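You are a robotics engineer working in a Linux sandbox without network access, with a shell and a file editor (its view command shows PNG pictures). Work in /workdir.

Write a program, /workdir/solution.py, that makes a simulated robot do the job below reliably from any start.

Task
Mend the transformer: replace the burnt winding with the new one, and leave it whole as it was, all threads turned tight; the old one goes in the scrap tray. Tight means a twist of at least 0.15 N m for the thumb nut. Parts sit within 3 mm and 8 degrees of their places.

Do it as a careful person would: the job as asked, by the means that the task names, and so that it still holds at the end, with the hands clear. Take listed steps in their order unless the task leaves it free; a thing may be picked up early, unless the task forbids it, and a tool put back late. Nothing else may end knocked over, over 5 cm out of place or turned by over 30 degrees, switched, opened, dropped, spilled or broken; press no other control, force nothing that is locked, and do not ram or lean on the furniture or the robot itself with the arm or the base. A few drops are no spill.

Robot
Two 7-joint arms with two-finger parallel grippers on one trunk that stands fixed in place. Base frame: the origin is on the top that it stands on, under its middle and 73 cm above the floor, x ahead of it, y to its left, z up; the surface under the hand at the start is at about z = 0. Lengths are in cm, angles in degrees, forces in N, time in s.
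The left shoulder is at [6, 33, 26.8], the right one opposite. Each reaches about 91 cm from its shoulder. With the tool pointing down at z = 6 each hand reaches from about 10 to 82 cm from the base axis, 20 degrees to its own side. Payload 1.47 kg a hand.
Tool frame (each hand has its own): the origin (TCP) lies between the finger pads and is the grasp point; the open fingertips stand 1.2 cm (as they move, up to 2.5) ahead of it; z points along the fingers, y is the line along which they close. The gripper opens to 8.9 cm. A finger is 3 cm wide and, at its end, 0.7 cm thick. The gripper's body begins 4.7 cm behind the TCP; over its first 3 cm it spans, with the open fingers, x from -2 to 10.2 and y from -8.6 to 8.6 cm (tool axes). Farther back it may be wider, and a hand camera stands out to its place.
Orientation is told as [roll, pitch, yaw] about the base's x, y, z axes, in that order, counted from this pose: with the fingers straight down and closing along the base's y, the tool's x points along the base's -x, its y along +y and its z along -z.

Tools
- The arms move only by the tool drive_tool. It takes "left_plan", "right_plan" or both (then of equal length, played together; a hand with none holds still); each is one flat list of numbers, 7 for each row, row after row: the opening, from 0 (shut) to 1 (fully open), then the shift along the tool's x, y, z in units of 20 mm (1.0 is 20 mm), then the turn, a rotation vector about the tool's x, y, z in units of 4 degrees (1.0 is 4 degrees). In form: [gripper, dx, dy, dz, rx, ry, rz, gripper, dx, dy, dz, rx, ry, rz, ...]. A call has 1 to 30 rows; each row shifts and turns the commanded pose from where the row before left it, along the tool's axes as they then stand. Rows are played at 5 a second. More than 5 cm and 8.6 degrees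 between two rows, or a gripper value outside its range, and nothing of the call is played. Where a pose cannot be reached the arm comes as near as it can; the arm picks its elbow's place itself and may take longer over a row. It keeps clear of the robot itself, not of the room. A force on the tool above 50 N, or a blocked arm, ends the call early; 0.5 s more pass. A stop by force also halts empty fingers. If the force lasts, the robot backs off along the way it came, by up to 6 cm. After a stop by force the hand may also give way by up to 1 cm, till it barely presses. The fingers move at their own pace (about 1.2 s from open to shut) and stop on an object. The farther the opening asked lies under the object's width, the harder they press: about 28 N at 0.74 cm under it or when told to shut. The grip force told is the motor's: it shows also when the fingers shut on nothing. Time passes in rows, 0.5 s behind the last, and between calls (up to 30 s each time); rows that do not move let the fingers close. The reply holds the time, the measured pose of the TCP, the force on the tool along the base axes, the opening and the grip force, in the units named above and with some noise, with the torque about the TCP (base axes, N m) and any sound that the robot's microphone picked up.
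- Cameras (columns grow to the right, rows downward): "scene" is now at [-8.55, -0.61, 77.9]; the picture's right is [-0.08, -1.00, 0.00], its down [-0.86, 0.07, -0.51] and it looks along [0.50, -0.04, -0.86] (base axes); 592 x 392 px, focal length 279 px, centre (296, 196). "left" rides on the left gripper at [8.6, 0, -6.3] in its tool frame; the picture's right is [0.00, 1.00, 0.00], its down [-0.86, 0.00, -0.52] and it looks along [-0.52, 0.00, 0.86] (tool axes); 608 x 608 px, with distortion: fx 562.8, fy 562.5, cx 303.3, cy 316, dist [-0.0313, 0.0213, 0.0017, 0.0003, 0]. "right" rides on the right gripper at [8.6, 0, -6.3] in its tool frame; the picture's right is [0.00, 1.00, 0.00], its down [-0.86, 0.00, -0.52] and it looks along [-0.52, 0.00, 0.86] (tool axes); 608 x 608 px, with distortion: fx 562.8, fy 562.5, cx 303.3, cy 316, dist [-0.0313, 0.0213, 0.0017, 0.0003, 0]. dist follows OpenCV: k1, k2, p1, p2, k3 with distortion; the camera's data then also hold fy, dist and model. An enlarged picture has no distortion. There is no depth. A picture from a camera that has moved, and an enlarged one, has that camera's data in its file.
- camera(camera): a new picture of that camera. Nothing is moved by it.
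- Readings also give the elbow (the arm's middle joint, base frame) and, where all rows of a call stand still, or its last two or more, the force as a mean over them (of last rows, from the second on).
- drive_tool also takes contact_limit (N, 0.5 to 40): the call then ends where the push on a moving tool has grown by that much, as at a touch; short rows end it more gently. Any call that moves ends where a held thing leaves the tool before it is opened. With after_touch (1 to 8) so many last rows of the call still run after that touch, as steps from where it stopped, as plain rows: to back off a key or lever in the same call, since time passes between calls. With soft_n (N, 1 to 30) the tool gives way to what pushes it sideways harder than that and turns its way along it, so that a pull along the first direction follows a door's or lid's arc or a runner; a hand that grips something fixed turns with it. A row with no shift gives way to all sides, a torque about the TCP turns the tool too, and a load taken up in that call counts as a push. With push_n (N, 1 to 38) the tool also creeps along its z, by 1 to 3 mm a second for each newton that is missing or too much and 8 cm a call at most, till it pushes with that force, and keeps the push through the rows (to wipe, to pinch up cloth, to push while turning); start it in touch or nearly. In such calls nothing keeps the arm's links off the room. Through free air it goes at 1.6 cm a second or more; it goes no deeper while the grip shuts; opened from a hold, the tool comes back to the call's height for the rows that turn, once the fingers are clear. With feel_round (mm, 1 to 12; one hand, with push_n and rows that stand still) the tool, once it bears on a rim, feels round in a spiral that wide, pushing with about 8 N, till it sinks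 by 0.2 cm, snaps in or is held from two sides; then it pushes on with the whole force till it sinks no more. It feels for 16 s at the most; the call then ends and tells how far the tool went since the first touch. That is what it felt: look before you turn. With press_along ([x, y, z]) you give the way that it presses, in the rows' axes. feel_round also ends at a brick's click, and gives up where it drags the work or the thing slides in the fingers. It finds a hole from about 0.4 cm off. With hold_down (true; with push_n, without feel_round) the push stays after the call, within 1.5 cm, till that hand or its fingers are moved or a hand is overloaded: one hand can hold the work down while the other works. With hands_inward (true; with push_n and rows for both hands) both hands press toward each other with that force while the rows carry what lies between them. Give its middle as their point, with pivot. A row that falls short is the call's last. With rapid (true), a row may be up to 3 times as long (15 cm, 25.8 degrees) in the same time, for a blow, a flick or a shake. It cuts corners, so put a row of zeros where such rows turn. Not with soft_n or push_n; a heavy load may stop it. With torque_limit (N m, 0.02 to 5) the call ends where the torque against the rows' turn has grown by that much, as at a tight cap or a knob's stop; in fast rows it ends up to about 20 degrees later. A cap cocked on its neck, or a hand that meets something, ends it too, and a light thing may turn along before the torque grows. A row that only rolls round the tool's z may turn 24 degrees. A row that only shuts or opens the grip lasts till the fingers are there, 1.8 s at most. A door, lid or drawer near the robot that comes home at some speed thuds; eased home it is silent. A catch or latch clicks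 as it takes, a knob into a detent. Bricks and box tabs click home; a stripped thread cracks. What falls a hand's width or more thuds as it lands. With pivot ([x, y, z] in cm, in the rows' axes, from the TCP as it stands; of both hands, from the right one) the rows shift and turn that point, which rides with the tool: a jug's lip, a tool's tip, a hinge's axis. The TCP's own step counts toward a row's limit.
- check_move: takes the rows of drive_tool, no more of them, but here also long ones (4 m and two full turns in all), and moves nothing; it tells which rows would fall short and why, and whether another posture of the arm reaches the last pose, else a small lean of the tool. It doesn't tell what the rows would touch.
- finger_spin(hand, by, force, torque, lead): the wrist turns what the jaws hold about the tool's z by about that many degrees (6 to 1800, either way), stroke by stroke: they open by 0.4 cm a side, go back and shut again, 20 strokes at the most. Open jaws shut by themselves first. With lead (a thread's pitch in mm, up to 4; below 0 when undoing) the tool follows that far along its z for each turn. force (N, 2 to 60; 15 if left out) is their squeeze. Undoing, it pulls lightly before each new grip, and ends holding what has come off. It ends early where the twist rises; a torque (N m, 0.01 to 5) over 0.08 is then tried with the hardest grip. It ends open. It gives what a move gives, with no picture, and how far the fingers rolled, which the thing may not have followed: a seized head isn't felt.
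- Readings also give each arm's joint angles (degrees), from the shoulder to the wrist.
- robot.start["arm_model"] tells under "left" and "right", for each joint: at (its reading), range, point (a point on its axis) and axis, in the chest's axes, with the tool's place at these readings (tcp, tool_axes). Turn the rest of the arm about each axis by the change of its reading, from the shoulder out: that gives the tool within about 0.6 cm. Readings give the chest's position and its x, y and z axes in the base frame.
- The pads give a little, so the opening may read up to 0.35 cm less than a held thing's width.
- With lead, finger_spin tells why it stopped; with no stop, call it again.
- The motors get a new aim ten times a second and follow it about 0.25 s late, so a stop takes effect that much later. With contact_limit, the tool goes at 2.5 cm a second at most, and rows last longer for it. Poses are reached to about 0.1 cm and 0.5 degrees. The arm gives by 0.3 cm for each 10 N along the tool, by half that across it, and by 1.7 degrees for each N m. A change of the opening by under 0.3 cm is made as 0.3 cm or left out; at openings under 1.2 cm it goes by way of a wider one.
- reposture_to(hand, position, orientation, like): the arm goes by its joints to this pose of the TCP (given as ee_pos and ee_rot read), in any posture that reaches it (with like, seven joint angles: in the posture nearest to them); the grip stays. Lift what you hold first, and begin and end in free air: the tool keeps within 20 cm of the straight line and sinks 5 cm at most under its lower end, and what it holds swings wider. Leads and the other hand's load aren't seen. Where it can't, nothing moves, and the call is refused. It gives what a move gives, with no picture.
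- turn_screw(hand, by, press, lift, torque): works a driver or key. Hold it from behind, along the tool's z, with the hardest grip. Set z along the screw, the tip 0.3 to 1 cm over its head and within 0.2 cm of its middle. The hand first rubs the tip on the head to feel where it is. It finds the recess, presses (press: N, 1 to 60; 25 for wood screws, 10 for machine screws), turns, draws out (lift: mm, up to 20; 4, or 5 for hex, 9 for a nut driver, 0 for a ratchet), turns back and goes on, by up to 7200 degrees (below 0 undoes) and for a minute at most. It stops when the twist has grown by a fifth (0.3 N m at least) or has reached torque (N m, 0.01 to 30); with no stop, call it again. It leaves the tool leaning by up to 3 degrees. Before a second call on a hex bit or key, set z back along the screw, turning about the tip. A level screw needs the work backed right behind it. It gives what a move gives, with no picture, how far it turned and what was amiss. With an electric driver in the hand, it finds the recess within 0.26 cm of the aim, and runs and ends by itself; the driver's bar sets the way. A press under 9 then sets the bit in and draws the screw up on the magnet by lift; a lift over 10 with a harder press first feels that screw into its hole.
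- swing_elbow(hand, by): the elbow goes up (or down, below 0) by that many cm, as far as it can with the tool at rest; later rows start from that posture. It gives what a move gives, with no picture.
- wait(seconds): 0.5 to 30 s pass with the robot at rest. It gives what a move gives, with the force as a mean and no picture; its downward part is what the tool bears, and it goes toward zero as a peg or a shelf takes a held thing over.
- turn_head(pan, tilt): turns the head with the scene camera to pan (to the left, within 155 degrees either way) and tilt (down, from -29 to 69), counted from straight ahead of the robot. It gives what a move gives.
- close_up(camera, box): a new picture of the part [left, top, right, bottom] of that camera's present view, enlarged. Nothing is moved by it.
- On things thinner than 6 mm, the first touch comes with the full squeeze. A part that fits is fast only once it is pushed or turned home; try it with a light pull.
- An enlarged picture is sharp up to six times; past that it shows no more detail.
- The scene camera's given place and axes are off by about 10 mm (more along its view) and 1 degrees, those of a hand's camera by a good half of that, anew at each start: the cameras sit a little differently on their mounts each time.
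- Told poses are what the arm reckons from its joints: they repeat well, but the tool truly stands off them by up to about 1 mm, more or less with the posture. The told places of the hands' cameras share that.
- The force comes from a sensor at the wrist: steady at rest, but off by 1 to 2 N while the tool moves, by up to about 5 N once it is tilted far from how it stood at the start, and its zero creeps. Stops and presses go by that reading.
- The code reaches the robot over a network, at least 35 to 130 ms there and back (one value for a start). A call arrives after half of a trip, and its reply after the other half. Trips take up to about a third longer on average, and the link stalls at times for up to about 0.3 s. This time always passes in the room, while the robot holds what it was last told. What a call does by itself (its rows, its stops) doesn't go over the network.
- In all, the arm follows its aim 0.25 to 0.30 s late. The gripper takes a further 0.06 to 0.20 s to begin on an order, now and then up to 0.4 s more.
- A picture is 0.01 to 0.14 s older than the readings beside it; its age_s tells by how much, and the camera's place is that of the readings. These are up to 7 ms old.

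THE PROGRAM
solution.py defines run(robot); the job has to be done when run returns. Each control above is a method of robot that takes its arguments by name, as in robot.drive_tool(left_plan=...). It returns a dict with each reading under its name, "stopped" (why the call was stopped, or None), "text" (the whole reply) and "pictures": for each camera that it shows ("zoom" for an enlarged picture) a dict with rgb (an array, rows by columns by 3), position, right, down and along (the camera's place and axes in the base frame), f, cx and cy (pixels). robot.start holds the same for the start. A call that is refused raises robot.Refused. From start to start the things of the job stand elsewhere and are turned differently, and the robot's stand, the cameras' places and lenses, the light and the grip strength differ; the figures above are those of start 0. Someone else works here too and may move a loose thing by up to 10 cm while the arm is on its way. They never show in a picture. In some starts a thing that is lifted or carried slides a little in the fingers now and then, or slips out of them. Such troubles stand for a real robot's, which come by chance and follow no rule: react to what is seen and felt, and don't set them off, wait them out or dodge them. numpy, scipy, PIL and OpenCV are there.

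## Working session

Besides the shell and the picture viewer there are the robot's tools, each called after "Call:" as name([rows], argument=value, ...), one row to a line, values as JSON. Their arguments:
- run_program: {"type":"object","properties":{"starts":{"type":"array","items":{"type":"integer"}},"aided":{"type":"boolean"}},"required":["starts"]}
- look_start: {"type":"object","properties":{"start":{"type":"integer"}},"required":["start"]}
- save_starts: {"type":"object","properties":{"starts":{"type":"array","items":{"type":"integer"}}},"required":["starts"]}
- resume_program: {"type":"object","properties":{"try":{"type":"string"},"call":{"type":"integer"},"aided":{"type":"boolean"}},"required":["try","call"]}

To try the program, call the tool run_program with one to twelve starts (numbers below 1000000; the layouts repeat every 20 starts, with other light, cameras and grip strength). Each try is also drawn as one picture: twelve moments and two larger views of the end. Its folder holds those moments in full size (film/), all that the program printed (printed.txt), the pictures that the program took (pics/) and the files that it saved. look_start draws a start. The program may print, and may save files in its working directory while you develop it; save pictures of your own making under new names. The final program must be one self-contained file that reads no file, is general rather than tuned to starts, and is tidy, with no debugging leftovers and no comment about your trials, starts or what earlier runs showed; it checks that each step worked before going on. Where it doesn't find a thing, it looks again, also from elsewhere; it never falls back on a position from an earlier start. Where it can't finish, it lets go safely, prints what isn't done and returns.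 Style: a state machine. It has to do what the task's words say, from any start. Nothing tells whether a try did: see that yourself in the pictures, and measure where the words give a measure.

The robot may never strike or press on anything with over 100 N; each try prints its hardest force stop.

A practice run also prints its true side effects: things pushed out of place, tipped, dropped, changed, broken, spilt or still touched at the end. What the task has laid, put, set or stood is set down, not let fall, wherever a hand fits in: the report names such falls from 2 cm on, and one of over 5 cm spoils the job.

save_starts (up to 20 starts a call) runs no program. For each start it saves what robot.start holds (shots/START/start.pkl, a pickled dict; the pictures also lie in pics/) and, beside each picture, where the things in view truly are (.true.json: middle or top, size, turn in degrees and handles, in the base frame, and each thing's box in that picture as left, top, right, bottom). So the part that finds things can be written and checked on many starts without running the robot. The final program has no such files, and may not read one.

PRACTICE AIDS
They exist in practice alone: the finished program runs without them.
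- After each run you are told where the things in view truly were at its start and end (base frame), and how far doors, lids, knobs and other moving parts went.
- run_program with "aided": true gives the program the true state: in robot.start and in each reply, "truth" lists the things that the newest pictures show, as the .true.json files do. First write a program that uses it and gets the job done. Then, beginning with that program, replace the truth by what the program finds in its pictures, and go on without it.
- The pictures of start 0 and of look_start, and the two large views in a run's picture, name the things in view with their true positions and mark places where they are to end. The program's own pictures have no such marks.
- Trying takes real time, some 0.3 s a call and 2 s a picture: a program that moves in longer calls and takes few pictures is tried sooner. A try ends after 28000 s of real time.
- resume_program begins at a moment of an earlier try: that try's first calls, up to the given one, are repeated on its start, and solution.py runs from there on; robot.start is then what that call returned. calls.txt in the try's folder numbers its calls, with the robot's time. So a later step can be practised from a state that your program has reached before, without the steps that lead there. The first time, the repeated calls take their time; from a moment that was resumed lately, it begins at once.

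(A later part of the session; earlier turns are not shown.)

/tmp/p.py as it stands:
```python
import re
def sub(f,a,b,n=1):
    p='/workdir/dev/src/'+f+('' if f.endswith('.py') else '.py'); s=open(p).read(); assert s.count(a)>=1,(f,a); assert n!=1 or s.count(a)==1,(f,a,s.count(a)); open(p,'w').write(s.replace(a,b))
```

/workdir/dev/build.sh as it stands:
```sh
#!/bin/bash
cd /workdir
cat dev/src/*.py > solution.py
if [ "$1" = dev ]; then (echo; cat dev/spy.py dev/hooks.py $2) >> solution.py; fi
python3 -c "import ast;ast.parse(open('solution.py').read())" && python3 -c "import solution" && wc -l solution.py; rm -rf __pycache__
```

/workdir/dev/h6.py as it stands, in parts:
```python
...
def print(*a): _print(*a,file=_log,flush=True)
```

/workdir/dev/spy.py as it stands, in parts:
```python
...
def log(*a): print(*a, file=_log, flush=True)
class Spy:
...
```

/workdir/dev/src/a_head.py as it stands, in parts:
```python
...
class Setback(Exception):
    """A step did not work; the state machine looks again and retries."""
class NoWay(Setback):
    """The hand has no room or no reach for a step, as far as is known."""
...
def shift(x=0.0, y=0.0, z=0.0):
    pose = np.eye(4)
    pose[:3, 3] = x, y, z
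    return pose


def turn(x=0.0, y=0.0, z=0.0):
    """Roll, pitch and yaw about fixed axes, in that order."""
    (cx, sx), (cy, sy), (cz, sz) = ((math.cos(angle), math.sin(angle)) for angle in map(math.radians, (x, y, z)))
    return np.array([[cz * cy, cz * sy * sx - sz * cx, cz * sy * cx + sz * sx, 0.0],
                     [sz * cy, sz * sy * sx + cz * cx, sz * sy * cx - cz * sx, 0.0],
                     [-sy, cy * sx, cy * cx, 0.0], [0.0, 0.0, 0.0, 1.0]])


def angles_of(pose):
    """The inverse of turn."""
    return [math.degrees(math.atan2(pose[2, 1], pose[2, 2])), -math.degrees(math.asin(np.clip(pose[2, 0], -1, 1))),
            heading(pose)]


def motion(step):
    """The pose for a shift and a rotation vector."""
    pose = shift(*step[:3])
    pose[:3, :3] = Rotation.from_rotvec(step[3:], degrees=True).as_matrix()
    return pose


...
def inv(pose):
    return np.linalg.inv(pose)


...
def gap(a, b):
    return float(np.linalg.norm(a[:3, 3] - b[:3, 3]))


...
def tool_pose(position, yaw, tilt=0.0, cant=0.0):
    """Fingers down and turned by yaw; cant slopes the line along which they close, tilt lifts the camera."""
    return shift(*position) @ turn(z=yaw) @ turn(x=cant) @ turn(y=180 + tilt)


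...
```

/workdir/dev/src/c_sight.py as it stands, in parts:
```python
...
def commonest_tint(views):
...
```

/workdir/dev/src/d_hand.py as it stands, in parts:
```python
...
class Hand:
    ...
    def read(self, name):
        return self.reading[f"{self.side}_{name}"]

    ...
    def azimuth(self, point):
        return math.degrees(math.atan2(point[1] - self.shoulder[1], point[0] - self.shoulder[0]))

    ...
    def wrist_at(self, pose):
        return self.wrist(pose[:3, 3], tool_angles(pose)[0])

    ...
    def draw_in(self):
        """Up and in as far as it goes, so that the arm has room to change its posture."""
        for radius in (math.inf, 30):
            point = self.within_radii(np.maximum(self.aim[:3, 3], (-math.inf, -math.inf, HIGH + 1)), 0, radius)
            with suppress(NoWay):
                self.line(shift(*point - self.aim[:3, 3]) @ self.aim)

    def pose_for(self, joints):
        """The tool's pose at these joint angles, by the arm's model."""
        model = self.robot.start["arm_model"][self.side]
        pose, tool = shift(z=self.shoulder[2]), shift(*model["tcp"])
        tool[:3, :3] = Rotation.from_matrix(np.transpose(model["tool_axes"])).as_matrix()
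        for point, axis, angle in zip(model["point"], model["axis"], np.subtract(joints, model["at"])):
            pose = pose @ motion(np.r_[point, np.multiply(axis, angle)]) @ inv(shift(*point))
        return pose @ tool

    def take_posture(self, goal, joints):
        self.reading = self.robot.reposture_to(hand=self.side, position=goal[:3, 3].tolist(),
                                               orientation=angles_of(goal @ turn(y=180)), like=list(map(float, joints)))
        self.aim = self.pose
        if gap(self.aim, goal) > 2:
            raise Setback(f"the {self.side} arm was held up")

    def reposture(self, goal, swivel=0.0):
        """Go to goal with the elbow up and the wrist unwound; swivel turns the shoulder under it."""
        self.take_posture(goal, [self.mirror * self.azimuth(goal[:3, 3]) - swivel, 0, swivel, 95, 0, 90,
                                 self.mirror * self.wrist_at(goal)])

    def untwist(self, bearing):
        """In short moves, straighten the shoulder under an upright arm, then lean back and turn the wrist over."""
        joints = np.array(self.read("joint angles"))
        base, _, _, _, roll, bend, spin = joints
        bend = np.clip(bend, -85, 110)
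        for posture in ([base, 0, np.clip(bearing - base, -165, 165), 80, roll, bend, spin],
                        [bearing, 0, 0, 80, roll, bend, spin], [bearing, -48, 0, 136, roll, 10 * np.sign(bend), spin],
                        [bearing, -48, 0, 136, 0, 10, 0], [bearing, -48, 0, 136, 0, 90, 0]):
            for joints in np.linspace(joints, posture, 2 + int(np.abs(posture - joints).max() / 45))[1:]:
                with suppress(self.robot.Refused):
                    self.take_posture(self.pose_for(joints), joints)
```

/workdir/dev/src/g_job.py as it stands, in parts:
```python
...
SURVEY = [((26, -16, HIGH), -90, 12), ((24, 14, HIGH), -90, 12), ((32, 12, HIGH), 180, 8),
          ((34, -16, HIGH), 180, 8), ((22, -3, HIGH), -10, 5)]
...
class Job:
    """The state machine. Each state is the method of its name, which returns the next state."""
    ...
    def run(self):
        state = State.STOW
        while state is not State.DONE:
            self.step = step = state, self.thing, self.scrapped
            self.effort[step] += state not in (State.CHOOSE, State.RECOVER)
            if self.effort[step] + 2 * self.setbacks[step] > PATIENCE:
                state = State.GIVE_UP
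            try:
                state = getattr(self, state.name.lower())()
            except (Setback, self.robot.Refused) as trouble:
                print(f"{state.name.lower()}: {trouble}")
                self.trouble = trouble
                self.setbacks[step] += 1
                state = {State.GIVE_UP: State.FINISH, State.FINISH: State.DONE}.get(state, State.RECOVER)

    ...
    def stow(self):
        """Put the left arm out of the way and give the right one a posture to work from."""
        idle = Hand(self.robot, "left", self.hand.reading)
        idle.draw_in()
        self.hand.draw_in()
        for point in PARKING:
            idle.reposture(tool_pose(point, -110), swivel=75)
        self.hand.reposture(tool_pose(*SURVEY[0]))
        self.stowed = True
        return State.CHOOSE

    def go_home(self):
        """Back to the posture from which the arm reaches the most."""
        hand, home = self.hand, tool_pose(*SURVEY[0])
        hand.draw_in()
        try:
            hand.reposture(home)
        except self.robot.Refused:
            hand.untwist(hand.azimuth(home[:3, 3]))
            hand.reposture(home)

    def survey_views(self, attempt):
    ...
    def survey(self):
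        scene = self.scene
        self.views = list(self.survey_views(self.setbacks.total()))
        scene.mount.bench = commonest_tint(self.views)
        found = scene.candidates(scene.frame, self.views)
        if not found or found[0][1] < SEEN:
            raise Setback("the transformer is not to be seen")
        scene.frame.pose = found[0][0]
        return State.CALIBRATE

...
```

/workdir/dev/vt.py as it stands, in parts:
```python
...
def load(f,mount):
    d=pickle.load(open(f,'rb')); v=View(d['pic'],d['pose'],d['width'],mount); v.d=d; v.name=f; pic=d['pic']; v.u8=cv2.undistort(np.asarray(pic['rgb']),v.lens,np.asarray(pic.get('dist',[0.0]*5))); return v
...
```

```bash
cd /workdir; grep -v 'check_move' runs/042_start134/log.txt | sed -E 's/ M=\[[^]]*\]//; s/ F=\[[^]]*\]//; s/\{hand: right, position.*like: /{/; s/([0-9]\.[0-9])[0-9]{3,}/\1/g' | cut -c1-250 | head -130
```

```text
== set_down second thumb nut call=0 real=434
   # best 0.5s [19.00,3.00,2.79] [-60.01,0.08,0.02] w 1.40 play 1.3 cost 25 wrist -50 room 2.00
4 D {right: 7} t=1055.4 p=[27.97,6.29,7.2] r=[0.4,-0.2,2.7] w=0.0 g=19.6 J=[91,43,-47,97,-143,-56,28] 
5 wait {seconds: 1.5} t=1057.5 p=[27.97,6.28,7.21] r=[0.4,-0.2,2.7] w=0.0 g=19.8 J=[91,43,-47,97,-143,-56,28] 
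!! setback the second thumb nut slipped out
== recover second thumb nut call=5 real=436
6 D {right: 1} t=1059.0 p=[27.97,6.28,7.21] r=[0.4,-0.2,2.7] w=3.28 g=0.1 J=[91,43,-47,97,-143,-56,28] 
7 D {right: 2} t=1060.0 p=[27.99,6.28,7.72] r=[0.4,-0.2,2.7] w=3.28 g=0.1 J=[91,43,-47,97,-143,-56,28] 
== search second thumb nut call=7 real=437
10 D {right: 16} t=1065.1 p=[28.35,9.92,34.37] r=[0.2,7.9,-58.8] w=8.87 g=0.1 J=[74,37,-34,50,-153,-95,107] 
11 camera v001_search
   # candidates second thumb nut 0.6s [0.74, 0.53, 0.23, 0.2, 0.19, 0.15] ['second thumb nut mid=[19.02,3.09,0.69] yaw=0.3 lean=0.0 TRUE [19.1, 3.0, 0.7] yaw=-45.0 tilt=0 err=[-0.08,0.09,-0.01]']
15 D {right: 19} t=1071.0 p=[17.83,1.28,34.4] r=[0.2,7.9,22.8] w=8.87 g=0.1 J=[82,12,-18,85,-171,-89,40] 
16 camera v002_search
18 D {right: 19} t=1075.9 p=[18.3,5.26,34.34] r=[-0.2,7.9,-60.8] w=8.87 g=0.1 J=[90,12,-27,84,-168,-81,123] 
19 camera v003_search
21 D {right: 21} t=1081.3 p=[22.03,4.09,34.32] r=[-0.3,8.4,-152.0] w=8.87 g=0.0 J=[124,49,-107,90,-131,-95,175] 
22 camera v004_search
   # confirm True [0.78] transformer mid=[20.68,18.08,5.36] yaw=-90.1 lean=0.5 TRUE [20.8, 18.0, 5.3] yaw=-90.0 tilt=0 err=[-0.12,0.08,0.06]
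   # candidates second thumb nut 1.5s [0.83, 0.83, 0.83, 0.58, 0.58, 0.57] ['second thumb nut mid=[18.99,3.08,0.70] yaw=-155.9 lean=0.0 TRUE [19.1, 3.0, 0.7] yaw=-45.0 tilt=0 err=[-0.11,0.08,0.00]']
== pick second thumb nut call=23 real=451
   # best 0.2s [18.99,3.08,2.79] [-140.90,-0.00,0.00] w 2.55 play 1.3 cost 19 wrist 31 room 2.00
25 D {right: 13} t=1089.0 p=[19.24,2.85,7.32] r=[0.3,0.3,-139.5] w=3.84 g=0.0 J=[125,56,-81,120,-117,-66,153] 
26 camera v005_pick
   # confirm True [0.91] second thumb nut mid=[18.98,3.08,0.69] yaw=-155.7 lean=0.1 TRUE [19.1, 3.0, 0.7] yaw=-45.0 tilt=0 err=[-0.12,0.08,-0.01]
27 D {right: 2} t=1090.5 p=[19.09,3.02,7.31] r=[-0.2,0.1,-140.5] w=3.84 g=0.2 J=[125,56,-81,120,-116,-67,154] 
28 D {right: 10, contact_limit: 6} t=1093.2 p=[19.09,3.05,2.79] r=[-0.1,0.1,-140.5] w=3.84 g=0.0 J=[122,59,-74,121,-112,-62,151] 
29 D {right: 1} t=1094.7 p=[19.09,3.05,2.77] r=[-0.1,0.1,-140.5] w=2.57 g=26.5 J=[122,59,-74,121,-111,-62,151] 
30 D {right: 5} t=1096.4 p=[19.06,3.11,8.34] r=[-0.1,0.1,-140.5] w=2.57 g=26.2 J=[125,56,-82,119,-118,-68,155] 
== insert second thumb nut call=30 real=456
!! setback no room to turn the second thumb nut
== recover second thumb nut call=49 real=463
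50 D {right: 2} t=1102.5 p=[19.05,3.07,8.87] r=[-0.1,0.1,-140.5] w=2.57 g=25.7 J=[125,55,-82,119,-118,-68,155] 
51 D {right: 8} t=1104.7 p=[19.1,3.13,34.62] r=[0.0,-0.1,-140.5] w=2.57 g=26.0 J=[124,37,-93,86,-143,-95,175] right hand out of reach, approached as far as the arm can: row 8 (row 8: joint 6, 7 at its end (1 is at the shoulder); short by 2.4 cm and 0
52 D {right: 3} t=1106.0 p=[16.19,-4.75,36.92] r=[-0.1,-0.1,-140.5] w=2.57 g=26.1 J=[148,35,-116,102,-149,-95,170] 
53 reposture_to REFUSED it found no way there; nothing moved
54 reposture_to {[148.5, 0.0, -108.1, 80.0, -148.9, -85.0, 170.5]} t=1107.8 p=[25.06,0.23,47.48] r=[-29.1,19.0,-133.7] w=2.57 g=26.0 J=[143,0,-102,80,-150,-85,171] 
55 reposture_to {[112.4, 0.0, -72.0, 80.0, -148.9, -85.0, 170.5]} t=1109.4 p=[25.03,0.25,47.46] r=[-29.0,19.0,-133.6] w=2.57 g=25.3 J=[143,0,-102,80,-150,-85,171] 
56 reposture_to {[76.4, 0.0, -36.0, 80.0, -148.9, -85.0, 170.5]} t=1111.6 p=[25.03,0.25,47.46] r=[-29.0,19.0,-133.6] w=2.57 g=25.8 J=[143,0,-102,80,-150,-85,171] 
57 reposture_to {[40.3, 0.0, 0.0, 80.0, -148.9, -85.0, 170.5]} t=1114.5 p=[25.03,0.25,47.46] r=[-29.0,19.0,-133.6] w=2.57 g=25.6 J=[143,0,-102,80,-150,-85,171] 
58 reposture_to REFUSED it found no way there; nothing moved
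59 reposture_to REFUSED it found no way there; nothing moved
60 reposture_to REFUSED it found no way there; nothing moved
61 reposture_to {[40.3, -48.0, 0.0, 136.0, -74.45, 0.0, 85.25]} t=1118.3 p=[31.97,-1.27,62.17] r=[-101.3,78.8,119.1] w=2.57 g=26.2 J=[18,-45,12,121,-127,-16,148] 
62 reposture_to REFUSED it found no way there; nothing moved
63 reposture_to REFUSED it found no way there; nothing moved
64 reposture_to REFUSED it found no way there; nothing moved
65 reposture_to REFUSED it found no way there; nothing moved
66 reposture_to REFUSED it found no way there; nothing moved
== recover second thumb nut call=66 real=474
67 D {right: 2} t=1120.0 p=[31.99,-1.28,62.59] r=[-101.2,78.8,119.3] w=2.57 g=25.9 J=[18,-45,12,120,-126,-17,148] 
== insert second thumb nut call=67 real=475
!! setback no room to turn the second thumb nut
== recover second thumb nut call=86 real=485
87 D {right: 2} t=1126.0 p=[31.99,-1.26,63.06] r=[-101.1,78.8,119.4] w=2.57 g=25.8 J=[16,-45,12,118,-126,-18,148] 
88 D {right: 1} t=1126.9 p=[31.99,-1.27,63.06] r=[-101.1,78.8,119.4] w=2.57 g=25.2 J=[16,-45,12,118,-126,-18,148] 
89 D {right: 3} t=1128.3 p=[25.03,-9.9,63.14] r=[-101.5,78.8,119.0] w=2.57 g=25.6 J=[13,-61,4,124,-130,-33,151] 
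90 reposture_to REFUSED it found no way there; nothing moved
91 reposture_to {[13.4, -30.5, 15.3, 101.95, -130.2, -33.4, 150.9]} t=1130.0 p=[32.61,3.02,62.99] r=[-53.2,76.5,176.8] w=2.57 g=26.0 J=[10,-31,16,103,-126,-34,148] 
92 reposture_to {[13.4, 0.0, 26.9, 80.0, -130.2, -33.4, 150.9]} t=1131.7 p=[38.84,14.9,59.82] r=[-59.8,66.0,-176.1] w=2.57 g=25.7 J=[14,0,26,80,-130,-33,150] 
93 reposture_to {[40.3, 0.0, 0.0, 80.0, -130.2, -33.4, 150.9]} t=1133.1 p=[38.82,14.87,59.84] r=[-59.8,66.0,-176.1] w=2.57 g=26.3 J=[14,0,26,80,-130,-34,150] 
94 reposture_to {[40.3, -24.0, 0.0, 108.0, -130.2, -21.7, 150.9]} t=1134.8 p=[34.04,6.97,58.68] r=[-68.4,67.4,167.3] w=2.57 g=26.0 J=[42,-24,-1,108,-132,-22,153] 
95 reposture_to {[40.3, -48.0, 0.0, 136.0, -130.2, -10.0, 150.9]} t=1136.2 p=[29.86,-0.93,52.43] r=[-77.2,68.7,149.6] w=2.57 g=26.0 J=[39,-48,1,136,-131,-10,152] 
96 reposture_to {[40.3, -48.0, 0.0, 136.0, -97.6, -5.0, 113.1]} t=1137.9 p=[30.0,0.02,58.74] r=[-95.1,74.5,130.6] w=2.57 g=26.3 J=[43,-48,-1,136,-99,-4,113] 
97 reposture_to {[40.3, -48.0, 0.0, 136.0, -65.1, 0.0, 75.45]} t=1139.5 p=[32.24,-1.68,63.3] r=[-100.5,79.5,120.0] w=2.57 g=25.5 J=[42,-48,-1,135,-68,1,78] 
98 reposture_to {[40.3, -48.0, 0.0, 136.0, -32.55, 5.0, 37.7]} t=1141.2 p=[35.16,-4.4,64.72] r=[-66.2,84.4,151.6] w=2.57 g=26.1 J=[40,-48,1,136,-29,5,35] 
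99 reposture_to {[40.3, -48.0, 0.0, 136.0, 0.0, 10.0, 0.0]} t=1142.8 p=[37.41,-6.36,63.35] r=[-2.3,82.1,-141.9] w=2.57 g=26.1 J=[40,-48,0,136,1,10,0] 
100 reposture_to {[40.3, -48.0, 0.0, 136.0, 0.0, 50.0, 0.0]} t=1144.5 p=[34.81,-8.55,45.96] r=[0.0,41.8,-139.7] w=2.57 g=26.3 J=[41,-48,0,136,0,50,0] 
101 reposture_to {[40.3, -48.0, 0.0, 136.0, 0.0, 90.0, 0.0]} t=1146.1 p=[24.37,-17.39,34.78] r=[-0.1,2.0,-139.5] w=2.57 g=25.6 J=[40,-48,0,136,0,90,0] 
102 reposture_to {[40.3, 0.0, 0.0, 95.0, 0.0, 90.0, -49.6]} t=1148.2 p=[25.98,-15.97,35.97] r=[-0.1,12.0,-90.2] w=2.57 g=26.3 J=[32,-48,0,136,10,86,-58] 
104 D {right: 23} t=1153.6 p=[18.15,17.01,34.42] r=[0.1,8.1,18.7] w=2.57 g=25.4 J=[62,12,13,83,4,90,-124] 
105 camera v006_recover
107 D {right: 19} t=1158.5 p=[19.49,20.59,34.43] r=[0.1,8.0,-61.3] w=2.57 g=26.3 J=[65,10,9,87,4,77,-45] 
108 camera v007_recover
110 D {right: 21} t=1163.9 p=[23.59,19.42,34.41] r=[0.3,8.2,-151.1] w=2.57 g=26.2 J=[70,10,5,87,-7,77,47] 
111 camera v008_recover
113 D {right: 19} t=1168.8 p=[22.81,15.64,34.44] r=[-0.1,7.9,128.6] w=2.57 g=26.1 J=[79,12,-5,83,-6,90,125] 
114 camera v009_recover
== insert second thumb nut call=114 real=509
   # span (0, 105)
   # best 0.1s [20.76,24.06,13.08] [-105.10,0.01,-0.50] w 2.55 play 1.3 cost 4 wrist 1 room 1.63
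135 D {right: 26} t=1179.9 p=[20.75,24.0,14.8] r=[-0.7,0.0,-105.0] w=2.57 g=25.7 J=[68,27,8,94,-4,59,3] 
136 camera v010_insert
   # confirm True [0.73] transformer mid=[20.65,18.02,5.22] yaw=-90.0 lean=0.5 TRUE [20.8, 18.0, 5.3] yaw=-90.0 tilt=0 err=[-0.15,0.02,-0.08]
   # grip True [0.93, 0.52] in_hand [-0.08,-0.12,2.81] tilt [0.86,-0.19] second thumb nut mid=[20.59,23.97,12.70] yaw=-15.0 lean=1.0 TRUE [20.7, 24.0, 12.7] yaw=-9.0 tilt=1 err=[-0.11,-0.03,-0.00]
137 D {right: 2} t=1181.6 p=[20.8,24.1,14.58] r=[-0.1,0.4,-105.0] w=2.57 g=25.6 J=[69,27,8,94,-4,58,3] 
138 D {right: 8, contact_limit: 5} t=1183.6 p=[20.77,24.03,12.95] r=[-0.1,0.4,-105.0] w=2.57 g=25.7 J=[69,28,8,96,-4,56,3] stopped in row 7 (right hand): the force on the tool changed by as much as was asked; the commanded pose now lies on the row's 
   # touch second thumb nut above 0.05
139 D {right: 3} t=1184.9 p=[20.77,24.03,12.95] r=[-0.1,0.4,-105.0] w=2.57 g=25.6 J=[69,28,8,96,-4,56,3] 
140 D {right: 3} t=1186.2 p=[20.77,24.03,12.95] r=[-0.1,0.4,-105.0] w=2.57 g=25.4 J=[69,28,8,96,-4,56,3] 
141 D {right: 15} t=1189.9 p=[20.76,24.0,12.92] r=[-0.4,0.5,150.2] w=2.57 g=25.9 J=[82,28,-8,96,4,56,103] 
142 D {right: 3} t=1191.2 p=[20.76,24.0,12.92] r=[-0.4,0.5,150.1] w=2.57 g=26.1 J=[82,28,-8,96,4,56,103] 
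143 D {right: 3} t=1192.5 p=[20.65,24.01,12.92] r=[-0.3,0.4,150.2] w=2.57 g=26.3 J=[82,28,-8,96,4,56,103] 
144 D {right: 1} t=1194.2 p=[20.65,24.02,12.91] r=[-0.3,0.5,150.1] w=3.88 g=0.0 J=[82,28,-8,96,4,56,103] 
145 D {right: 2} t=1195.3 p=[20.55,23.82,14.45] r=[0.1,0.5,150.6] w=3.88 g=0.0 J=[82,27,-8,95,4,59,103] 
== screw_down second thumb nut call=145 real=532
   # span (-30, 135)
   # best 0.1s [20.65,24.07,12.86] [-74.40,-0.00,0.00] w 2.55 play 1.3 cost 0 wrist -30 room 1.62
166 D {right: 26} t=1206.1 p=[20.64,24.09,14.86] r=[0.2,0.1,-74.3] w=3.88 g=0.0 J=[65,27,13,94,-7,59,-26] 
167 camera v011_screw_down
   # confirm True [0.71] transformer mid=[20.61,18.02,5.25] yaw=-89.3 lean=0.1 TRUE [20.7, 18.0, 5.3] yaw=-89.0 tilt=0 err=[-0.09,0.02,-0.05]
   # seated [0.71, 0.85] second thumb nut mid=[20.53,24.03,10.87] yaw=-89.4 lean=0.1 TRUE [20.6, 24.0, 10.9] yaw=-112.0 tilt=0 err=[-0.07,0.03,-0.03]
168 D {right: 2} t=1207.9 p=[20.48,24.04,14.96] r=[0.2,0.1,-74.3] w=3.88 g=0.1 J=[65,27,13,94,-7,59,-26] 
169 D {right: 5, contact_limit: 6} t=1209.6 p=[20.51,24.03,12.96] r=[-0.2,-0.3,-74.3] w=3.88 g=0.0 J=[65,29,13,95,-7,57,-25] 
170 D {right: 1} t=1211.1 p=[20.63,24.06,12.97] r=[0.0,-0.2,-74.4] w=2.57 g=26.1 J=[65,29,13,95,-8,57,-25] 
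171 D {right: 7, torque_limit: 0.06} t=1214.0 p=[20.68,23.98,12.94] r=[0.2,0.1,120.3] w=2.57 g=26.1 J=[88,29,-15,95,8,57,130] 
172 D {right: 1} t=1215.0 p=[20.52,23.99,13.01] r=[0.2,0.1,120.7] w=3.88 g=0.0 J=[88,29,-14,95,8,57,130] 
173 D {right: 7} t=1217.3 p=[20.55,24.08,12.97] r=[-0.1,-0.2,-74.4] w=3.88 g=0.2 J=[65,29,13,95,-8,57,-25] 
174 D {right: 2} t=1218.5 p=[20.61,24.01,12.86] r=[-0.1,-0.2,-74.4] w=3.88 g=0.0 J=[65,29,13,95,-8,57,-25] 
175 D {right: 1} t=1220.0 p=[20.63,24.01,12.86] r=[0.2,0.2,-74.4] w=2.57 g=25.5 J=[65,29,13,96,-8,56,-25] 
176 D {right: 7, torque_limit: 0.06} t=1222.5 p=[20.64,24.0,12.82] r=[0.0,-0.1,120.5] w=2.57 g=26.0 J=[88,29,-14,96,8,56,130] 
177 D {right: 1} t=1223.8 p=[20.59,23.98,12.91] r=[0.0,-0.1,120.5] w=3.88 g=0.0 J=[88,29,-14,96,8,56,130] 
178 D {right: 7} t=1225.9 p=[20.62,23.95,12.87] r=[0.1,0.1,-74.5] w=3.88 g=0.1 J=[64,29,14,96,-8,56,-25] 
179 D {right: 2} t=1227.0 p=[20.6,23.95,12.86] r=[0.0,0.1,-74.5] w=3.88 g=0.1 J=[64,29,14,96,-8,56,-25] 
180 D {right: 1} t=1228.5 p=[20.64,24.03,12.86] r=[0.0,0.1,-74.5] w=2.57 g=26.3 J=[64,29,14,96,-8,56,-25] 
181 D {right: 7, torque_limit: 0.06} t=1231.0 p=[20.65,23.98,12.82] r=[-0.2,0.0,120.5] w=2.57 g=26.1 J=[88,29,-14,96,8,56,130] 
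182 D {right: 1} t=1232.3 p=[20.62,24.02,12.82] r=[0.1,-0.4,120.4] w=3.88 g=0.0 J=[87,29,-14,96,8,56,130] 
183 D {right: 7} t=1234.4 p=[20.58,24.04,12.9] r=[-0.1,-0.1,-74.2] w=3.88 g=0.0 J=[64,29,14,95,-8,57,-25] 
184 D {right: 2} t=1235.5 p=[20.65,24.01,12.76] r=[0.0,-0.1,-74.4] w=3.88 g=0.0 J=[64,29,14,95,-8,57,-25] 
185 D {right: 1} t=1236.8 p=[20.65,24.01,12.77] r=[0.0,-0.1,-74.5] w=2.57 g=25.5 J=[64,29,14,95,-8,57,-25] 
186 D {right: 7, torque_limit: 0.06} t=1240.5 p=[20.65,24.0,12.73] r=[0.0,-0.2,120.6] w=2.57 g=25.9 J=[87,29,-13,96,8,56,130] 
187 D {right: 1} t=1242.6 p=[20.65,23.99,12.8] r=[0.1,-0.2,120.6] w=3.88 g=0.0 J=[87,29,-13,96,8,56,130] 
188 D {right: 7} t=1244.7 p=[20.66,23.99,12.77] r=[0.1,0.0,-74.3] w=3.88 g=0.0 J=[65,29,13,96,-8,56,-25] 
189 D {right: 2} t=1245.8 p=[20.63,24.03,12.79] r=[0.1,0.1,-74.6] w=3.88 g=0.1 J=[65,29,13,96,-8,56,-25] 
190 D {right: 1} t=1247.3 p=[20.64,24.03,12.79] r=[0.1,0.1,-74.6] w=2.57 g=26.0 J=[65,29,13,96,-8,56,-25] 
191 D {right: 7, torque_limit: 0.06} t=1249.4 p=[20.66,23.98,12.75] r=[0.1,-0.1,120.6] w=2.57 g=25.9 J=[88,29,-15,96,9,56,129] 
192 D {right: 1} t=1250.7 p=[20.66,23.98,12.75] r=[0.1,-0.1,120.6] w=3.88 g=0.1 J=[88,29,-15,96,9,56,129] 
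193 D {right: 7} t=1252.8 p=[20.62,24.04,12.76] r=[-0.2,0.2,-74.2] w=3.88 g=0.1 J=[64,29,14,96,-8,56,-25] 
194 D {right: 2} t=1253.9 p=[20.65,24.02,12.72] r=[-0.1,0.2,-74.4] w=3.88 g=0.0 J=[64,29,14,96,-8,56,-25] 
195 D {right: 1} t=1255.4 p=[20.65,24.03,12.73] r=[-0.1,0.2,-74.4] w=2.57 g=25.8 J=[64,29,14,96,-8,56,-25] 
```

```bash
cd /workdir && python3 - <<'E'
exec(open('/tmp/p.py').read())
s=open('/workdir/dev/src/d_hand.py').read()
i=s.index('    def untwist')
open('/workdir/dev/src/d_hand.py','w').write(s[:i]+'''    def ease_into(self, posture):
        """Go to these joint angles in short moves."""
        for _ in range(7):
            joints = np.array(self.read("joint angles"))
            if (farthest := np.abs(posture - joints).max()) < 15:
                return
            joints += (posture - joints) * min(1.0, 45 / farthest)
            self.take_posture(self.pose_for(joints), joints)

    def untwist(self, bearing):
        """Turn the shoulder straight under a nearly upright arm, then lean back and bring the wrist over."""
        base, _, _, _, roll, bend, spin = self.read("joint angles")
        wrist = roll, np.clip(bend, -85, 110), spin
        for posture in ((base, -10, np.clip(bearing - base, -165, 165), 75, *wrist), (bearing, -15, 0, 95, *wrist),
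                        (bearing, -48, 0, 136, roll, 0, spin), (bearing, -48, 0, 136, 0, 10, 0),
                        (bearing, -48, 0, 136, 0, 90, 0)):
            self.ease_into(np.array(posture))
''')
E
cat > /tmp/e.py <<'E'
def run(robot):
    global _spy
    _spy=Spy(robot); job=Job(_spy); job.stow(); h=job.hand
    for q in ([159,24,-114,100,-158,-90,96],[111,43,-123,107,-164,-78,46],[-63,41,146,119,164,-79,-17],[-96,-34,65,101,-150,-94,57],[152,-41,-47,113,151,-93,-170]):
        log('#### to',q)
        try:
            w=q[4:]
            for p in ([40,-48,0,136,0,10,0],[40,-48,0,136,q[4],0,q[6]],[40,-15,0,95,*w],[q[0],-10,np.clip(40-q[0],-165,165),75,*w],q): h.ease_into(np.array(p,float))
        except Exception as e: log('E',e)
        log('#### back')
        try: h.untwist(40.); h.reposture(tool_pose(*SURVEY[0]))
        except Exception as e: log('E',e)
E
dev/build.sh dev /tmp/e.py
```

```text
2157 solution.py
```

Call:
run_program(starts=[134], aided=true)

```text
start 134: the program ran to its end; ended at 242 s after 136 calls; force stops 0; side effects: none; picture: runs/043_start134/film.png
truly, at the start (base frame, cm): copper coil middle [20.8, 20.2, 5.1], turned -90.0 degrees; new winding middle [6.5, 11.6, 1.7], turned 142.0 degrees; red insulating collar middle [20.8, 15.8, 6.3], turned -90.0 degrees; upper ferrite core middle [20.8, 18.0, 6.8], turned -90.0 degrees; clamp bar middle [20.8, 18.0, 9.1], turned -90.0 degrees; thumb nut middle [20.8, 24.0, 10.3], turned -90.0 degrees; thumb nut middle [20.8, 12.0, 10.3], turned -90.0 degrees; burnt winding middle [20.8, 15.8, 5.1], turned -90.0 degrees; leaflet middle [46.8, 17.7, 13.3], turned -83.0 degrees; transformer frame middle [20.8, 18.0, 5.3], turned -90.0 degrees; scrap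 tray middle [19.2, -15.8, 1.3], turned -97.0 degrees
truly, at the end (base frame, cm): copper coil middle [20.8, 20.2, 5.1], turned -90.0 degrees; new winding middle [6.5, 11.6, 1.7], turned 142.0 degrees; red insulating collar middle [20.8, 15.8, 6.3], turned -90.0 degrees; upper ferrite core middle [20.8, 18.0, 6.8], turned -90.0 degrees; clamp bar middle [20.8, 18.0, 9.1], turned -90.0 degrees; thumb nut middle [20.8, 24.0, 10.3], turned -90.0 degrees; thumb nut middle [20.8, 12.0, 10.3], turned -90.0 degrees; burnt winding middle [20.8, 15.8, 5.1], turned -90.0 degrees; scrap top [19.2, -15.8, 0.4], turned -97.0 degrees; scrap tray middle [19.2, -15.8, 1.3], turned -97.0 degrees; green valve middle [26.6, -37.0, 5.4], turned -45.0 degrees; red valve middle [20.0, -37.0, 4.6], turned -130.0 degrees; white top cap middle [20.8, -30.0, 0.9], turned 90.0 degrees; black valve middle [29.8, -43.0, 6.3], turned -105.0 degrees; red valve middle [23.3, -43.0, 4.6], turned -80.0 degrees; red valve middle [16.8, -43.0, 4.6], turned -65.0 degrees
```

```bash
cd /workdir && grep -v 'check_move' runs/043_start134/log.txt | sed -E 's/ M=\[[^]]*\]//; s/ F=\[[^]]*\]//; s/\{hand: right, position.*like: /{/; s/([0-9])\.[0-9]+/\1/g; s/reposture_to//; s/ r=.* J=/ J=/; s/, /,/g' | cut -c1-130 | sed -n '9,200p'
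```

```text
#### to [159,24,-114,100,-158,-90,96]
8  {[36,-48,-0,135,4,40,-23]} t=14 p=[37,-8,49] J=[36,-48,0,136,4,41,-24] 
9  {[40,-48,0,136,0,10,0]} t=15 p=[37,-6,63] J=[40,-48,0,136,0,10,0] 
10  {[40,-48,-0,136,-44,7,27]} t=17 p=[35,-4,63] J=[40,-48,0,136,-44,7,26] 
11  {[39,-48,0,136,-89,4,53]} t=19 p=[33,-2,60] J=[38,-48,1,136,-88,4,54] 
12  {[39,-48,0,136,-133,1,80]} t=20 p=[33,-2,55] J=[40,-48,0,136,-134,1,81] 
13  {[40,-48,0,136,-158,0,96]} t=22 p=[35,-4,53] J=[42,-48,-2,137,-152,1,88] 
14  {[40,-31,-1,116,-155,-44,92]} t=24 p=[28,-2,46] J=[36,-32,1,117,-150,-45,88] 
15  {[40,-15,0,95,-158,-90,96]} t=25 p=[20,-8,46] J=[39,-15,1,95,-158,-90,96] 
16  {[84,-13,-44,87,-158,-90,95]} t=27 p=[24,-9,48] J=[77,-12,-40,88,-156,-91,94] 
17  {[122,-10,-83,80,-157,-90,95]} t=29 p=[28,-7,47] J=[119,-7,-86,81,-152,-92,90] 
18  {[159,-10,-119,75,-158,-90,96]} t=30 p=[30,-4,46] J=[158,-11,-116,75,-160,-90,97] 
19  {[159,24,-114,100,-158,-90,96]} t=32 p=[15,-4,37] J=[155,29,-115,100,-154,-92,91] 
#### back
20  {[154,-10,-114,75,-154,-85,91]} t=34 p=[30,-2,47] J=[152,-11,-110,75,-156,-84,93] 
21  {[107,-12,-65,82,-155,-84,92]} t=36 p=[27,-5,49] J=[100,-10,-63,83,-151,-86,89] 
22  {[57,-13,-18,91,-153,-85,90]} t=38 p=[22,-6,48] J=[58,-14,-19,92,-154,-85,91] 
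23  {[40,-15,0,95,-154,-85,91]} t=39 p=[20,-6,46] J=[37,-15,2,95,-153,-85,90] 
24  {[38,-32,0,116,-153,-40,90]} t=41 p=[29,-1,47] J=[33,-33,3,117,-149,-41,86] 
25  {[40,-48,0,136,-154,0,91]} t=48 p=[34,-4,53] J=[30,-48,14,134,172,-1,136] 
26  {[31,-48,11,134,126,-0,129]} t=49 p=[38,-8,57] J=[32,-48,12,134,127,-1,129] 
27  {[33,-48,9,134,82,-0,122]} t=51 p=[38,-9,63] J=[32,-48,10,134,84,0,121] 
28  {[33,-48,8,134,39,0,115]} t=53 p=[37,-8,67] J=[33,-48,9,134,42,1,113] 
29  {[34,-48,6,134,-2,0,107]} t=55 p=[34,-4,68] J=[34,-48,8,135,0,1,106] 
30  {[35,-48,5,135,-45,0,101]} t=56 p=[31,-1,65] J=[37,-48,4,135,-50,1,105] 
31  {[38,-48,2,135,-28,4,60]} t=58 p=[34,-4,65] J=[37,-48,3,136,-26,4,58] 
32  {[39,-48,0,135,-5,8,12]} t=60 p=[37,-6,63] J=[39,-48,1,136,-6,9,13] 
33  {[39,-48,0,135,-2,54,5]} t=62 p=[34,-9,44] J=[40,-48,0,136,-3,54,6] 
34  {[40,-48,0,136,0,90,0]} t=63 p=[24,-17,34] J=[40,-48,0,136,0,90,0] 
35  {[40,0,0,95,0,90,-49]} t=65 p=[25,-15,36] J=[32,-48,-1,136,10,86,-59] 
#### to [111,43,-123,107,-164,-78,46]
36  {[36,-47,-0,135,4,40,-23]} t=67 p=[37,-8,49] J=[36,-48,0,136,4,41,-24] 
37  {[40,-48,0,136,0,10,0]} t=69 p=[37,-6,63] J=[40,-48,0,136,1,10,-1] 
38  {[39,-48,0,135,-43,7,11]} t=70 p=[35,-4,63] J=[39,-48,1,136,-43,7,11] 
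39  {[39,-48,0,136,-87,4,24]} t=72 p=[33,-2,60] J=[38,-48,1,136,-88,3,24] 
40  {[39,-48,0,136,-132,1,37]} t=74 p=[34,-3,55] J=[41,-48,-1,137,-131,3,34] 
41  {[40,-48,0,136,-164,0,46]} t=75 p=[35,-5,52] J=[41,-48,-1,136,-162,0,43] 
42  {[40,-28,-0,112,-163,-45,44]} t=77 p=[30,-3,46] J=[36,-29,2,112,-160,-46,42] 
43  {[40,-15,0,95,-164,-78,46]} t=79 p=[25,-7,45] J=[35,-15,4,95,-162,-78,44] 
44  {[79,-12,-40,83,-163,-78,45]} t=80 p=[30,-6,49] J=[74,-11,-37,83,-161,-79,43] 
45  {[111,-10,-71,75,-164,-78,46]} t=82 p=[33,-5,51] J=[103,-7,-68,75,-159,-79,42] 
46  {[109,33,-112,101,-163,-78,45]} t=84 p=[38,-23,35] J=[108,36,-114,102,-160,-79,42] 
#### back
47  {[107,-8,-69,75,-160,-78,42]} t=85 p=[32,-4,51] J=[103,-7,-66,76,-158,-79,40] 
48  {[60,-12,-21,88,-159,-78,41]} t=87 p=[27,-6,48] J=[61,-12,-22,89,-160,-79,42] 
49  {[40,-15,0,95,-160,-78,42]} t=89 p=[24,-6,45] J=[37,-15,2,95,-159,-79,41] 
50  {[38,-33,0,118,-159,-34,41]} t=90 p=[31,-2,47] J=[35,-34,2,119,-155,-35,37] 
51  {[40,-48,0,136,-160,0,42]} t=92 p=[35,-4,52] J=[40,-48,0,136,-161,0,42] 
52  {[39,-48,0,136,-115,2,30]} t=94 p=[33,-2,57] J=[39,-48,0,136,-116,3,31] 
53  {[39,-48,0,136,-70,5,19]} t=95 p=[34,-2,61] J=[39,-48,1,136,-69,6,17] 
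54  {[39,-48,0,136,-23,8,5]} t=97 p=[36,-5,63] J=[40,-48,0,136,-22,8,5] 
55  {[40,-48,0,136,0,10,0]} t=99 p=[37,-6,63] J=[40,-48,0,136,0,10,0] 
56  {[40,-48,0,136,0,54,-0]} t=101 p=[34,-9,44] J=[39,-48,0,136,1,55,0] 
57  {[40,-48,0,136,0,90,0]} t=102 p=[24,-17,34] J=[39,-48,1,136,0,90,-1] 
58  {[40,0,0,95,0,90,-49]} t=104 p=[25,-16,36] J=[32,-48,0,136,10,86,-59] 
#### to [-63,41,146,119,164,-79,-17]
59  {[36,-48,-0,135,3,40,-23]} t=106 p=[37,-8,49] J=[37,-48,0,136,4,41,-24] 
60  {[40,-48,0,136,0,10,0]} t=107 p=[37,-6,63] J=[40,-48,0,136,0,10,0] 
61  {[39,-48,0,135,45,7,-4]} t=109 p=[39,-9,63] J=[40,-48,0,136,44,7,-4] 
62  {[40,-48,-0,136,89,4,-8]} t=111 p=[40,-11,60] J=[39,-48,0,136,90,6,-9] 
63  {[39,-48,0,136,134,2,-13]} t=113 p=[40,-10,55] J=[38,-48,2,137,132,4,-10] 
64  {[40,-48,0,136,164,0,-17]} t=114 p=[38,-8,52] J=[39,-48,2,136,160,0,-12] 
65  {[39,-29,0,113,162,-44,-14]} t=116 p=[39,-13,46] J=[41,-29,0,113,160,-45,-13] 
66  {[40,-15,0,95,164,-79,-17]} t=117 p=[34,-18,45] J=[42,-15,-1,95,163,-79,-16] 
67  {[-2,-12,43,86,163,-79,-16]} t=119 p=[35,-13,48] J=[1,-12,41,86,162,-79,-15] 
68  {[-44,-10,84,78,163,-79,-16]} t=121 p=[38,-10,47] J=[-44,-8,88,78,160,-80,-14] 
69  {[-63,-10,103,75,164,-79,-17]} t=122 p=[39,-9,47] J=[-63,-10,103,75,164,-79,-17] 
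70  {[-63,34,140,113,164,-79,-17]} t=124 p=[20,-11,37] J=[-62,35,141,114,164,-79,-16] 
#### back
71  {[-62,-10,102,75,163,-79,-16]} t=126 p=[39,-9,47] J=[-63,-10,102,75,164,-79,-17] 
72  {[-18,-12,57,83,164,-79,-16]} t=128 p=[36,-12,48] J=[-14,-11,56,84,162,-80,-15] 
73  {[29,-14,10,92,163,-79,-16]} t=129 p=[34,-17,46] J=[30,-14,10,93,163,-79,-16] 
74  {[35,-33,4,117,163,-33,-16]} t=131 p=[39,-11,48] J=[35,-34,4,117,165,-34,-18] 
75  {[40,-48,0,136,163,0,-16]} t=133 p=[38,-8,52] J=[39,-48,1,136,160,0,-12] 
76  {[39,-48,0,136,115,2,-8]} t=134 p=[40,-10,57] J=[37,-48,2,137,114,4,-6] 
77  {[38,-48,1,136,68,6,-3]} t=136 p=[40,-10,61] J=[38,-48,2,136,68,6,-4] 
78  {[39,-48,0,136,23,8,-1]} t=138 p=[38,-7,63] J=[39,-48,0,136,24,9,-2] 
79  {[40,-48,0,136,0,10,0]} t=139 p=[37,-6,63] J=[40,-48,0,136,0,10,0] 
80  {[40,-48,-0,136,0,54,-0]} t=141 p=[34,-9,44] J=[40,-48,0,136,0,54,-1] 
81  {[40,-48,0,136,0,90,0]} t=143 p=[24,-17,34] J=[39,-48,1,136,0,90,-1] 
82  {[40,0,0,95,0,90,-49]} t=145 p=[25,-16,36] J=[32,-48,-1,136,10,86,-58] 
#### to [-96,-34,65,101,-150,-94,57]
83  {[36,-48,-0,135,3,40,-23]} t=146 p=[37,-8,49] J=[36,-48,0,136,4,41,-24] 
84  {[40,-48,0,136,0,10,0]} t=148 p=[37,-6,63] J=[40,-48,0,136,1,10,-1] 
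85  {[39,-47,0,135,-43,7,16]} t=150 p=[35,-4,63] J=[38,-48,2,136,-40,7,14] 
86  {[38,-48,0,136,-85,3,31]} t=151 p=[33,-2,60] J=[37,-48,2,136,-86,3,33] 
87  {[39,-48,0,136,-130,0,49]} t=153 p=[33,-2,55] J=[41,-48,-1,137,-128,2,46] 
88  {[40,-48,0,136,-150,0,57]} t=154 p=[34,-3,53] J=[40,-48,-1,136,-148,0,55] 
89  {[40,-32,-0,116,-149,-45,56]} t=156 p=[26,-0,47] J=[37,-32,1,117,-146,-46,53] 
90  {[39,-16,0,96,-149,-90,56]} t=158 p=[17,-7,47] J=[38,-16,2,96,-149,-91,56] 
91  {[-7,-14,46,89,-149,-92,56]} t=160 p=[17,-3,45] J=[-7,-14,47,89,-150,-92,56] 
92  {[-52,-12,91,82,-149,-93,56]} t=162 p=[20,0,43] J=[-52,-15,88,83,-146,-94,54] 
93  {[-92,-10,132,75,-149,-94,56]} t=163 p=[23,0,43] J=[-88,-12,125,76,-148,-95,55] 
94  {[-93,-28,80,94,-149,-94,56]} t=165 p=[37,-22,36] J=[-94,-30,79,95,-148,-95,56] 
#### back
95  {[-94,-13,124,78,-148,-86,55]} t=167 p=[30,0,40] J=[-90,-15,117,79,-146,-88,54] 
96  {[-94,-10,134,75,-148,-85,55]} t=168 p=[25,4,43] J=[-88,-11,126,76,-146,-86,54] 
97  {[-43,-12,82,82,-147,-85,54]} t=170 p=[22,2,44] J=[-44,-14,80,83,-144,-86,52] 
98  {[0,-14,37,89,-146,-85,54]} t=171 p=[19,-1,47] J=[0,-15,38,89,-146,-86,54] 
99  {[40,-15,0,95,-148,-85,55]} t=173 p=[19,-4,47] J=[37,-15,2,95,-148,-85,55] 
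100  {[38,-32,0,116,-148,-40,55]} t=175 p=[27,-0,48] J=[33,-32,3,117,-143,-42,50] 
101  {[40,-48,0,136,-148,0,55]} t=177 p=[34,-3,53] J=[41,-48,-1,136,-146,0,53] 
102  {[40,-48,-0,136,-101,3,36]} t=178 p=[33,-2,58] J=[41,-48,-1,136,-100,4,35] 
103  {[40,-48,-0,136,-55,6,19]} t=180 p=[34,-3,62] J=[40,-48,0,136,-53,6,18] 
104  {[39,-48,0,136,-8,9,2]} t=182 p=[37,-6,63] J=[40,-48,0,136,-7,9,1] 
105  {[39,-48,0,136,-3,54,0]} t=184 p=[34,-9,44] J=[40,-48,0,136,-3,54,1] 
106  {[40,-48,0,136,0,90,0]} t=185 p=[24,-17,34] J=[40,-48,0,136,0,90,0] 
107  {[40,0,0,95,0,90,-49]} t=187 p=[26,-16,36] J=[32,-48,-1,136,10,86,-58] 
#### to [152,-41,-47,113,151,-93,-170]
108  {[36,-48,-0,135,3,40,-23]} t=189 p=[37,-8,49] J=[37,-48,0,136,4,41,-24] 
109  {[40,-48,0,136,0,10,0]} t=190 p=[37,-6,63] J=[40,-48,0,136,0,10,0] 
110  {[40,-48,0,136,39,7,-44]} t=192 p=[39,-8,63] J=[40,-48,0,136,40,7,-45] 
111  {[40,-48,0,136,79,4,-89]} t=194 p=[40,-10,61] J=[41,-48,-1,136,78,4,-89] 
112  {[40,-48,-0,136,118,1,-133]} t=196 p=[40,-11,56] J=[42,-48,-1,135,121,1,-137] 
113  {[40,-48,0,136,151,0,-170]} t=197 p=[39,-9,53] J=[37,-48,3,137,145,2,-162] 
114  {[38,-32,1,117,148,-43,-165]} t=199 p=[41,-18,47] J=[42,-33,0,118,145,-45,-163] 
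115  {[40,-16,-0,96,150,-89,-169]} t=201 p=[33,-25,47] J=[42,-16,-1,97,150,-90,-169] 
116  {[86,-13,-46,87,150,-90,-169]} t=203 p=[37,-25,46] J=[86,-13,-46,88,151,-91,-170] 
117  {[130,-11,-90,79,151,-92,-169]} t=204 p=[41,-23,44] J=[131,-14,-87,79,148,-94,-168] 
118  {[152,-10,-112,75,151,-93,-170]} t=206 p=[42,-22,45] J=[146,-13,-102,75,148,-94,-167] 
119  {[150,-35,-57,105,150,-93,-169]} t=207 p=[21,-9,36] J=[151,-36,-57,106,150,-93,-169] 
#### back
120  {[151,-14,-102,80,149,-86,-169]} t=209 p=[42,-16,41] J=[149,-19,-94,81,145,-89,-165] 
121  {[151,-10,-111,75,149,-85,-169]} t=210 p=[45,-20,45] J=[146,-13,-102,76,145,-87,-166] 
122  {[101,-13,-58,83,147,-85,-167]} t=212 p=[41,-23,46] J=[101,-14,-58,84,147,-86,-167] 
123  {[56,-14,-15,92,148,-85,-168]} t=214 p=[37,-24,48] J=[57,-15,-16,92,149,-85,-168] 
124  {[40,-15,0,95,149,-85,-169]} t=215 p=[35,-24,47] J=[41,-15,-1,95,149,-85,-169] 
125  {[40,-32,-0,116,149,-39,-168]} t=216 p=[41,-16,48] J=[45,-33,-2,118,145,-41,-164] 
126  {[40,-48,0,136,149,0,-169]} t=224 p=[39,-9,53] J=[52,-49,-18,134,-163,-1,131] 
127  {[50,-48,-15,134,-118,-1,87]} t=225 p=[36,-6,58] J=[52,-49,-16,135,-116,0,85] 
128  {[49,-49,-13,135,-71,-0,42]} t=227 p=[35,-6,64] J=[48,-49,-12,136,-66,-1,37] 
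129  {[46,-48,-9,136,-20,-0,-5]} t=229 p=[38,-9,67] J=[47,-49,-10,136,-20,-1,-6] 
130  {[44,-48,-7,136,24,-0,-48]} t=231 p=[40,-12,66] J=[46,-49,-8,136,22,-1,-47] 
131  {[43,-48,-5,136,67,-0,-90]} t=232 p=[42,-14,62] J=[44,-49,-6,137,64,-1,-88] 
132  {[42,-48,-2,136,31,4,-42]} t=234 p=[39,-10,64] J=[42,-48,-3,136,31,5,-43] 
133  {[40,-48,0,136,0,10,0]} t=236 p=[37,-6,63] J=[40,-48,0,136,0,10,0] 
134  {[39,-48,0,136,0,54,0]} t=238 p=[34,-9,44] J=[39,-48,0,136,1,55,0] 
135  {[40,-48,0,136,0,90,0]} t=239 p=[24,-17,34] J=[39,-48,1,136,1,90,-1] 
136  {[40,0,0,95,0,90,-49]} t=241 p=[25,-16,36] J=[32,-48,-1,136,10,86,-59] 
```

```bash
cd /workdir && python3 - <<'E'
exec(open('/tmp/p.py').read())
s=open('/workdir/dev/src/d_hand.py').read()
i=s.index('    def pose_for')
open('/workdir/dev/src/d_hand.py','w').write(s[:i]+'''    def pose_for(self, joints):
        """The tool's pose at these joint angles, by the arm's model."""
        model = self.robot.start["arm_model"][self.side]
        pose, tool = shift(z=self.shoulder[2]), shift(*model["tcp"])
        tool[:3, :3] = Rotation.from_matrix(np.transpose(model["tool_axes"])).as_matrix()
        for point, axis, angle in zip(model["point"], model["axis"], np.subtract(joints, model["at"])):
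            pose = pose @ motion(np.r_[point, np.multiply(axis, angle)]) @ inv(shift(*point))
        return pose @ tool

    def take_posture(self, goal, joints):
        self.reading = self.robot.reposture_to(hand=self.side, position=goal[:3, 3].tolist(),
                                               orientation=angles_of(goal @ turn(y=180)),
                                               like=[float(angle) for angle in joints])
        self.aim = self.pose
        if gap(self.aim, goal) > 2:
            raise Setback(f"the {self.side} arm was held up")

    def ease_into(self, posture):
        """Go to these joint angles in short moves."""
        for _ in range(7):
            joints = np.array(self.read("joint angles"))
            if (farthest := np.abs(posture - joints).max()) < 15:
                return
            joints = joints + (posture - joints) * min(1.0, 45 / farthest)
            self.take_posture(self.pose_for(joints), joints)

    def untwist(self, bearing):
        """Turn the shoulder straight under a nearly upright arm, then lean back and bring the wrist over."""
        base, _, _, _, roll, bend, spin = self.read("joint angles")
        wrist = roll, np.clip(bend, -85, 110), spin
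        for posture in ((base, -10, np.clip(bearing - base, -165, 165), 75, *wrist), (bearing, -15, 0, 95, *wrist),
                        (bearing, -48, 0, 136, roll, bend / 5, spin), (bearing, -48, 0, 136, 0, 20, 0),
                        (bearing, -48, 0, 136, 0, 90, 0)):
            self.ease_into(np.array(posture))

    def reposture(self, goal, swivel=0.0):
        """Go to goal with the elbow up and the wrist unwound; swivel turns the shoulder under it."""
        bearing = self.mirror * self.azimuth(goal[:3, 3])
        posture = bearing - swivel, 0, swivel, 95, 0, 90, self.mirror * self.wrist_at(goal)
        try:
            self.take_posture(goal, posture)
        except self.robot.Refused:
            self.untwist(bearing)
            self.take_posture(goal, posture)
''')
sub('g_job.py','''        hand, home = self.hand, tool_pose(*SURVEY[0])
        hand.draw_in()
        try:
            hand.reposture(home)
        except self.robot.Refused:
            hand.untwist(hand.azimuth(home[:3, 3]))
            hand.reposture(home)
''','''        self.hand.draw_in()
        self.hand.reposture(tool_pose(*SURVEY[0]))
''')
sub('g_job.py',"except (Setback, self.robot.Refused) as trouble:","except (Setback, self.robot.Refused, np.linalg.LinAlgError) as trouble:")
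sub('g_job.py','''        scene.mount.bench = commonest_tint(self.views)
''','''        if not self.views:
            raise NoWay("the arm does not get to where it can see the bench")
        scene.mount.bench = commonest_tint(self.views)
''')
E
python3 - <<'E'
import pickle,numpy as np
m=pickle.load(open('/workdir/shots/0/start.pkl','rb'))['arm_model']['left']; print(m)
E
dev/build.sh dev dev/dropper.py
```

```text
{'at': [24.3, 0.31, 4.42, 98.11, -0.03, 81.6, -151.38], 'range': [[-175.0, 175.0], [-116.0, 118.0], [-175.0, 175.0], [-3.0, 181.0], [-175.0, 175.0], [-95.0, 178.0], [-175.0, 175.0]], 'point': [[6.0, 33.0, 0.0], [6.0, 33.0, 0.0], [6.14, 32.94, 29.3], [10.75, 30.41, 29.27], [41.46, 13.59, 31.93], [41.46, 13.59, 31.93], [48.12, 9.94, 22.22]], 'axis': [[0.0, 0.0, -1.0], [0.4115, 0.9114, 0.0], [-0.0049, 0.0022, -1.0], [0.4805, 0.877, -0.0004], [-0.8675, 0.4753, 0.1465], [0.4805, 0.877, 0.0002], [0.0002, -0.0003, 1.0]], 'slides': [False, False, False, False, False, False, False], 'tcp': [48.12, 9.95, 7.24], 'tool_axes': [[-1.0, 0.0017, 0.0002], [0.0017, 1.0, 0.0003], [-0.0002, 0.0003, -1.0]]}
2177 solution.py
```

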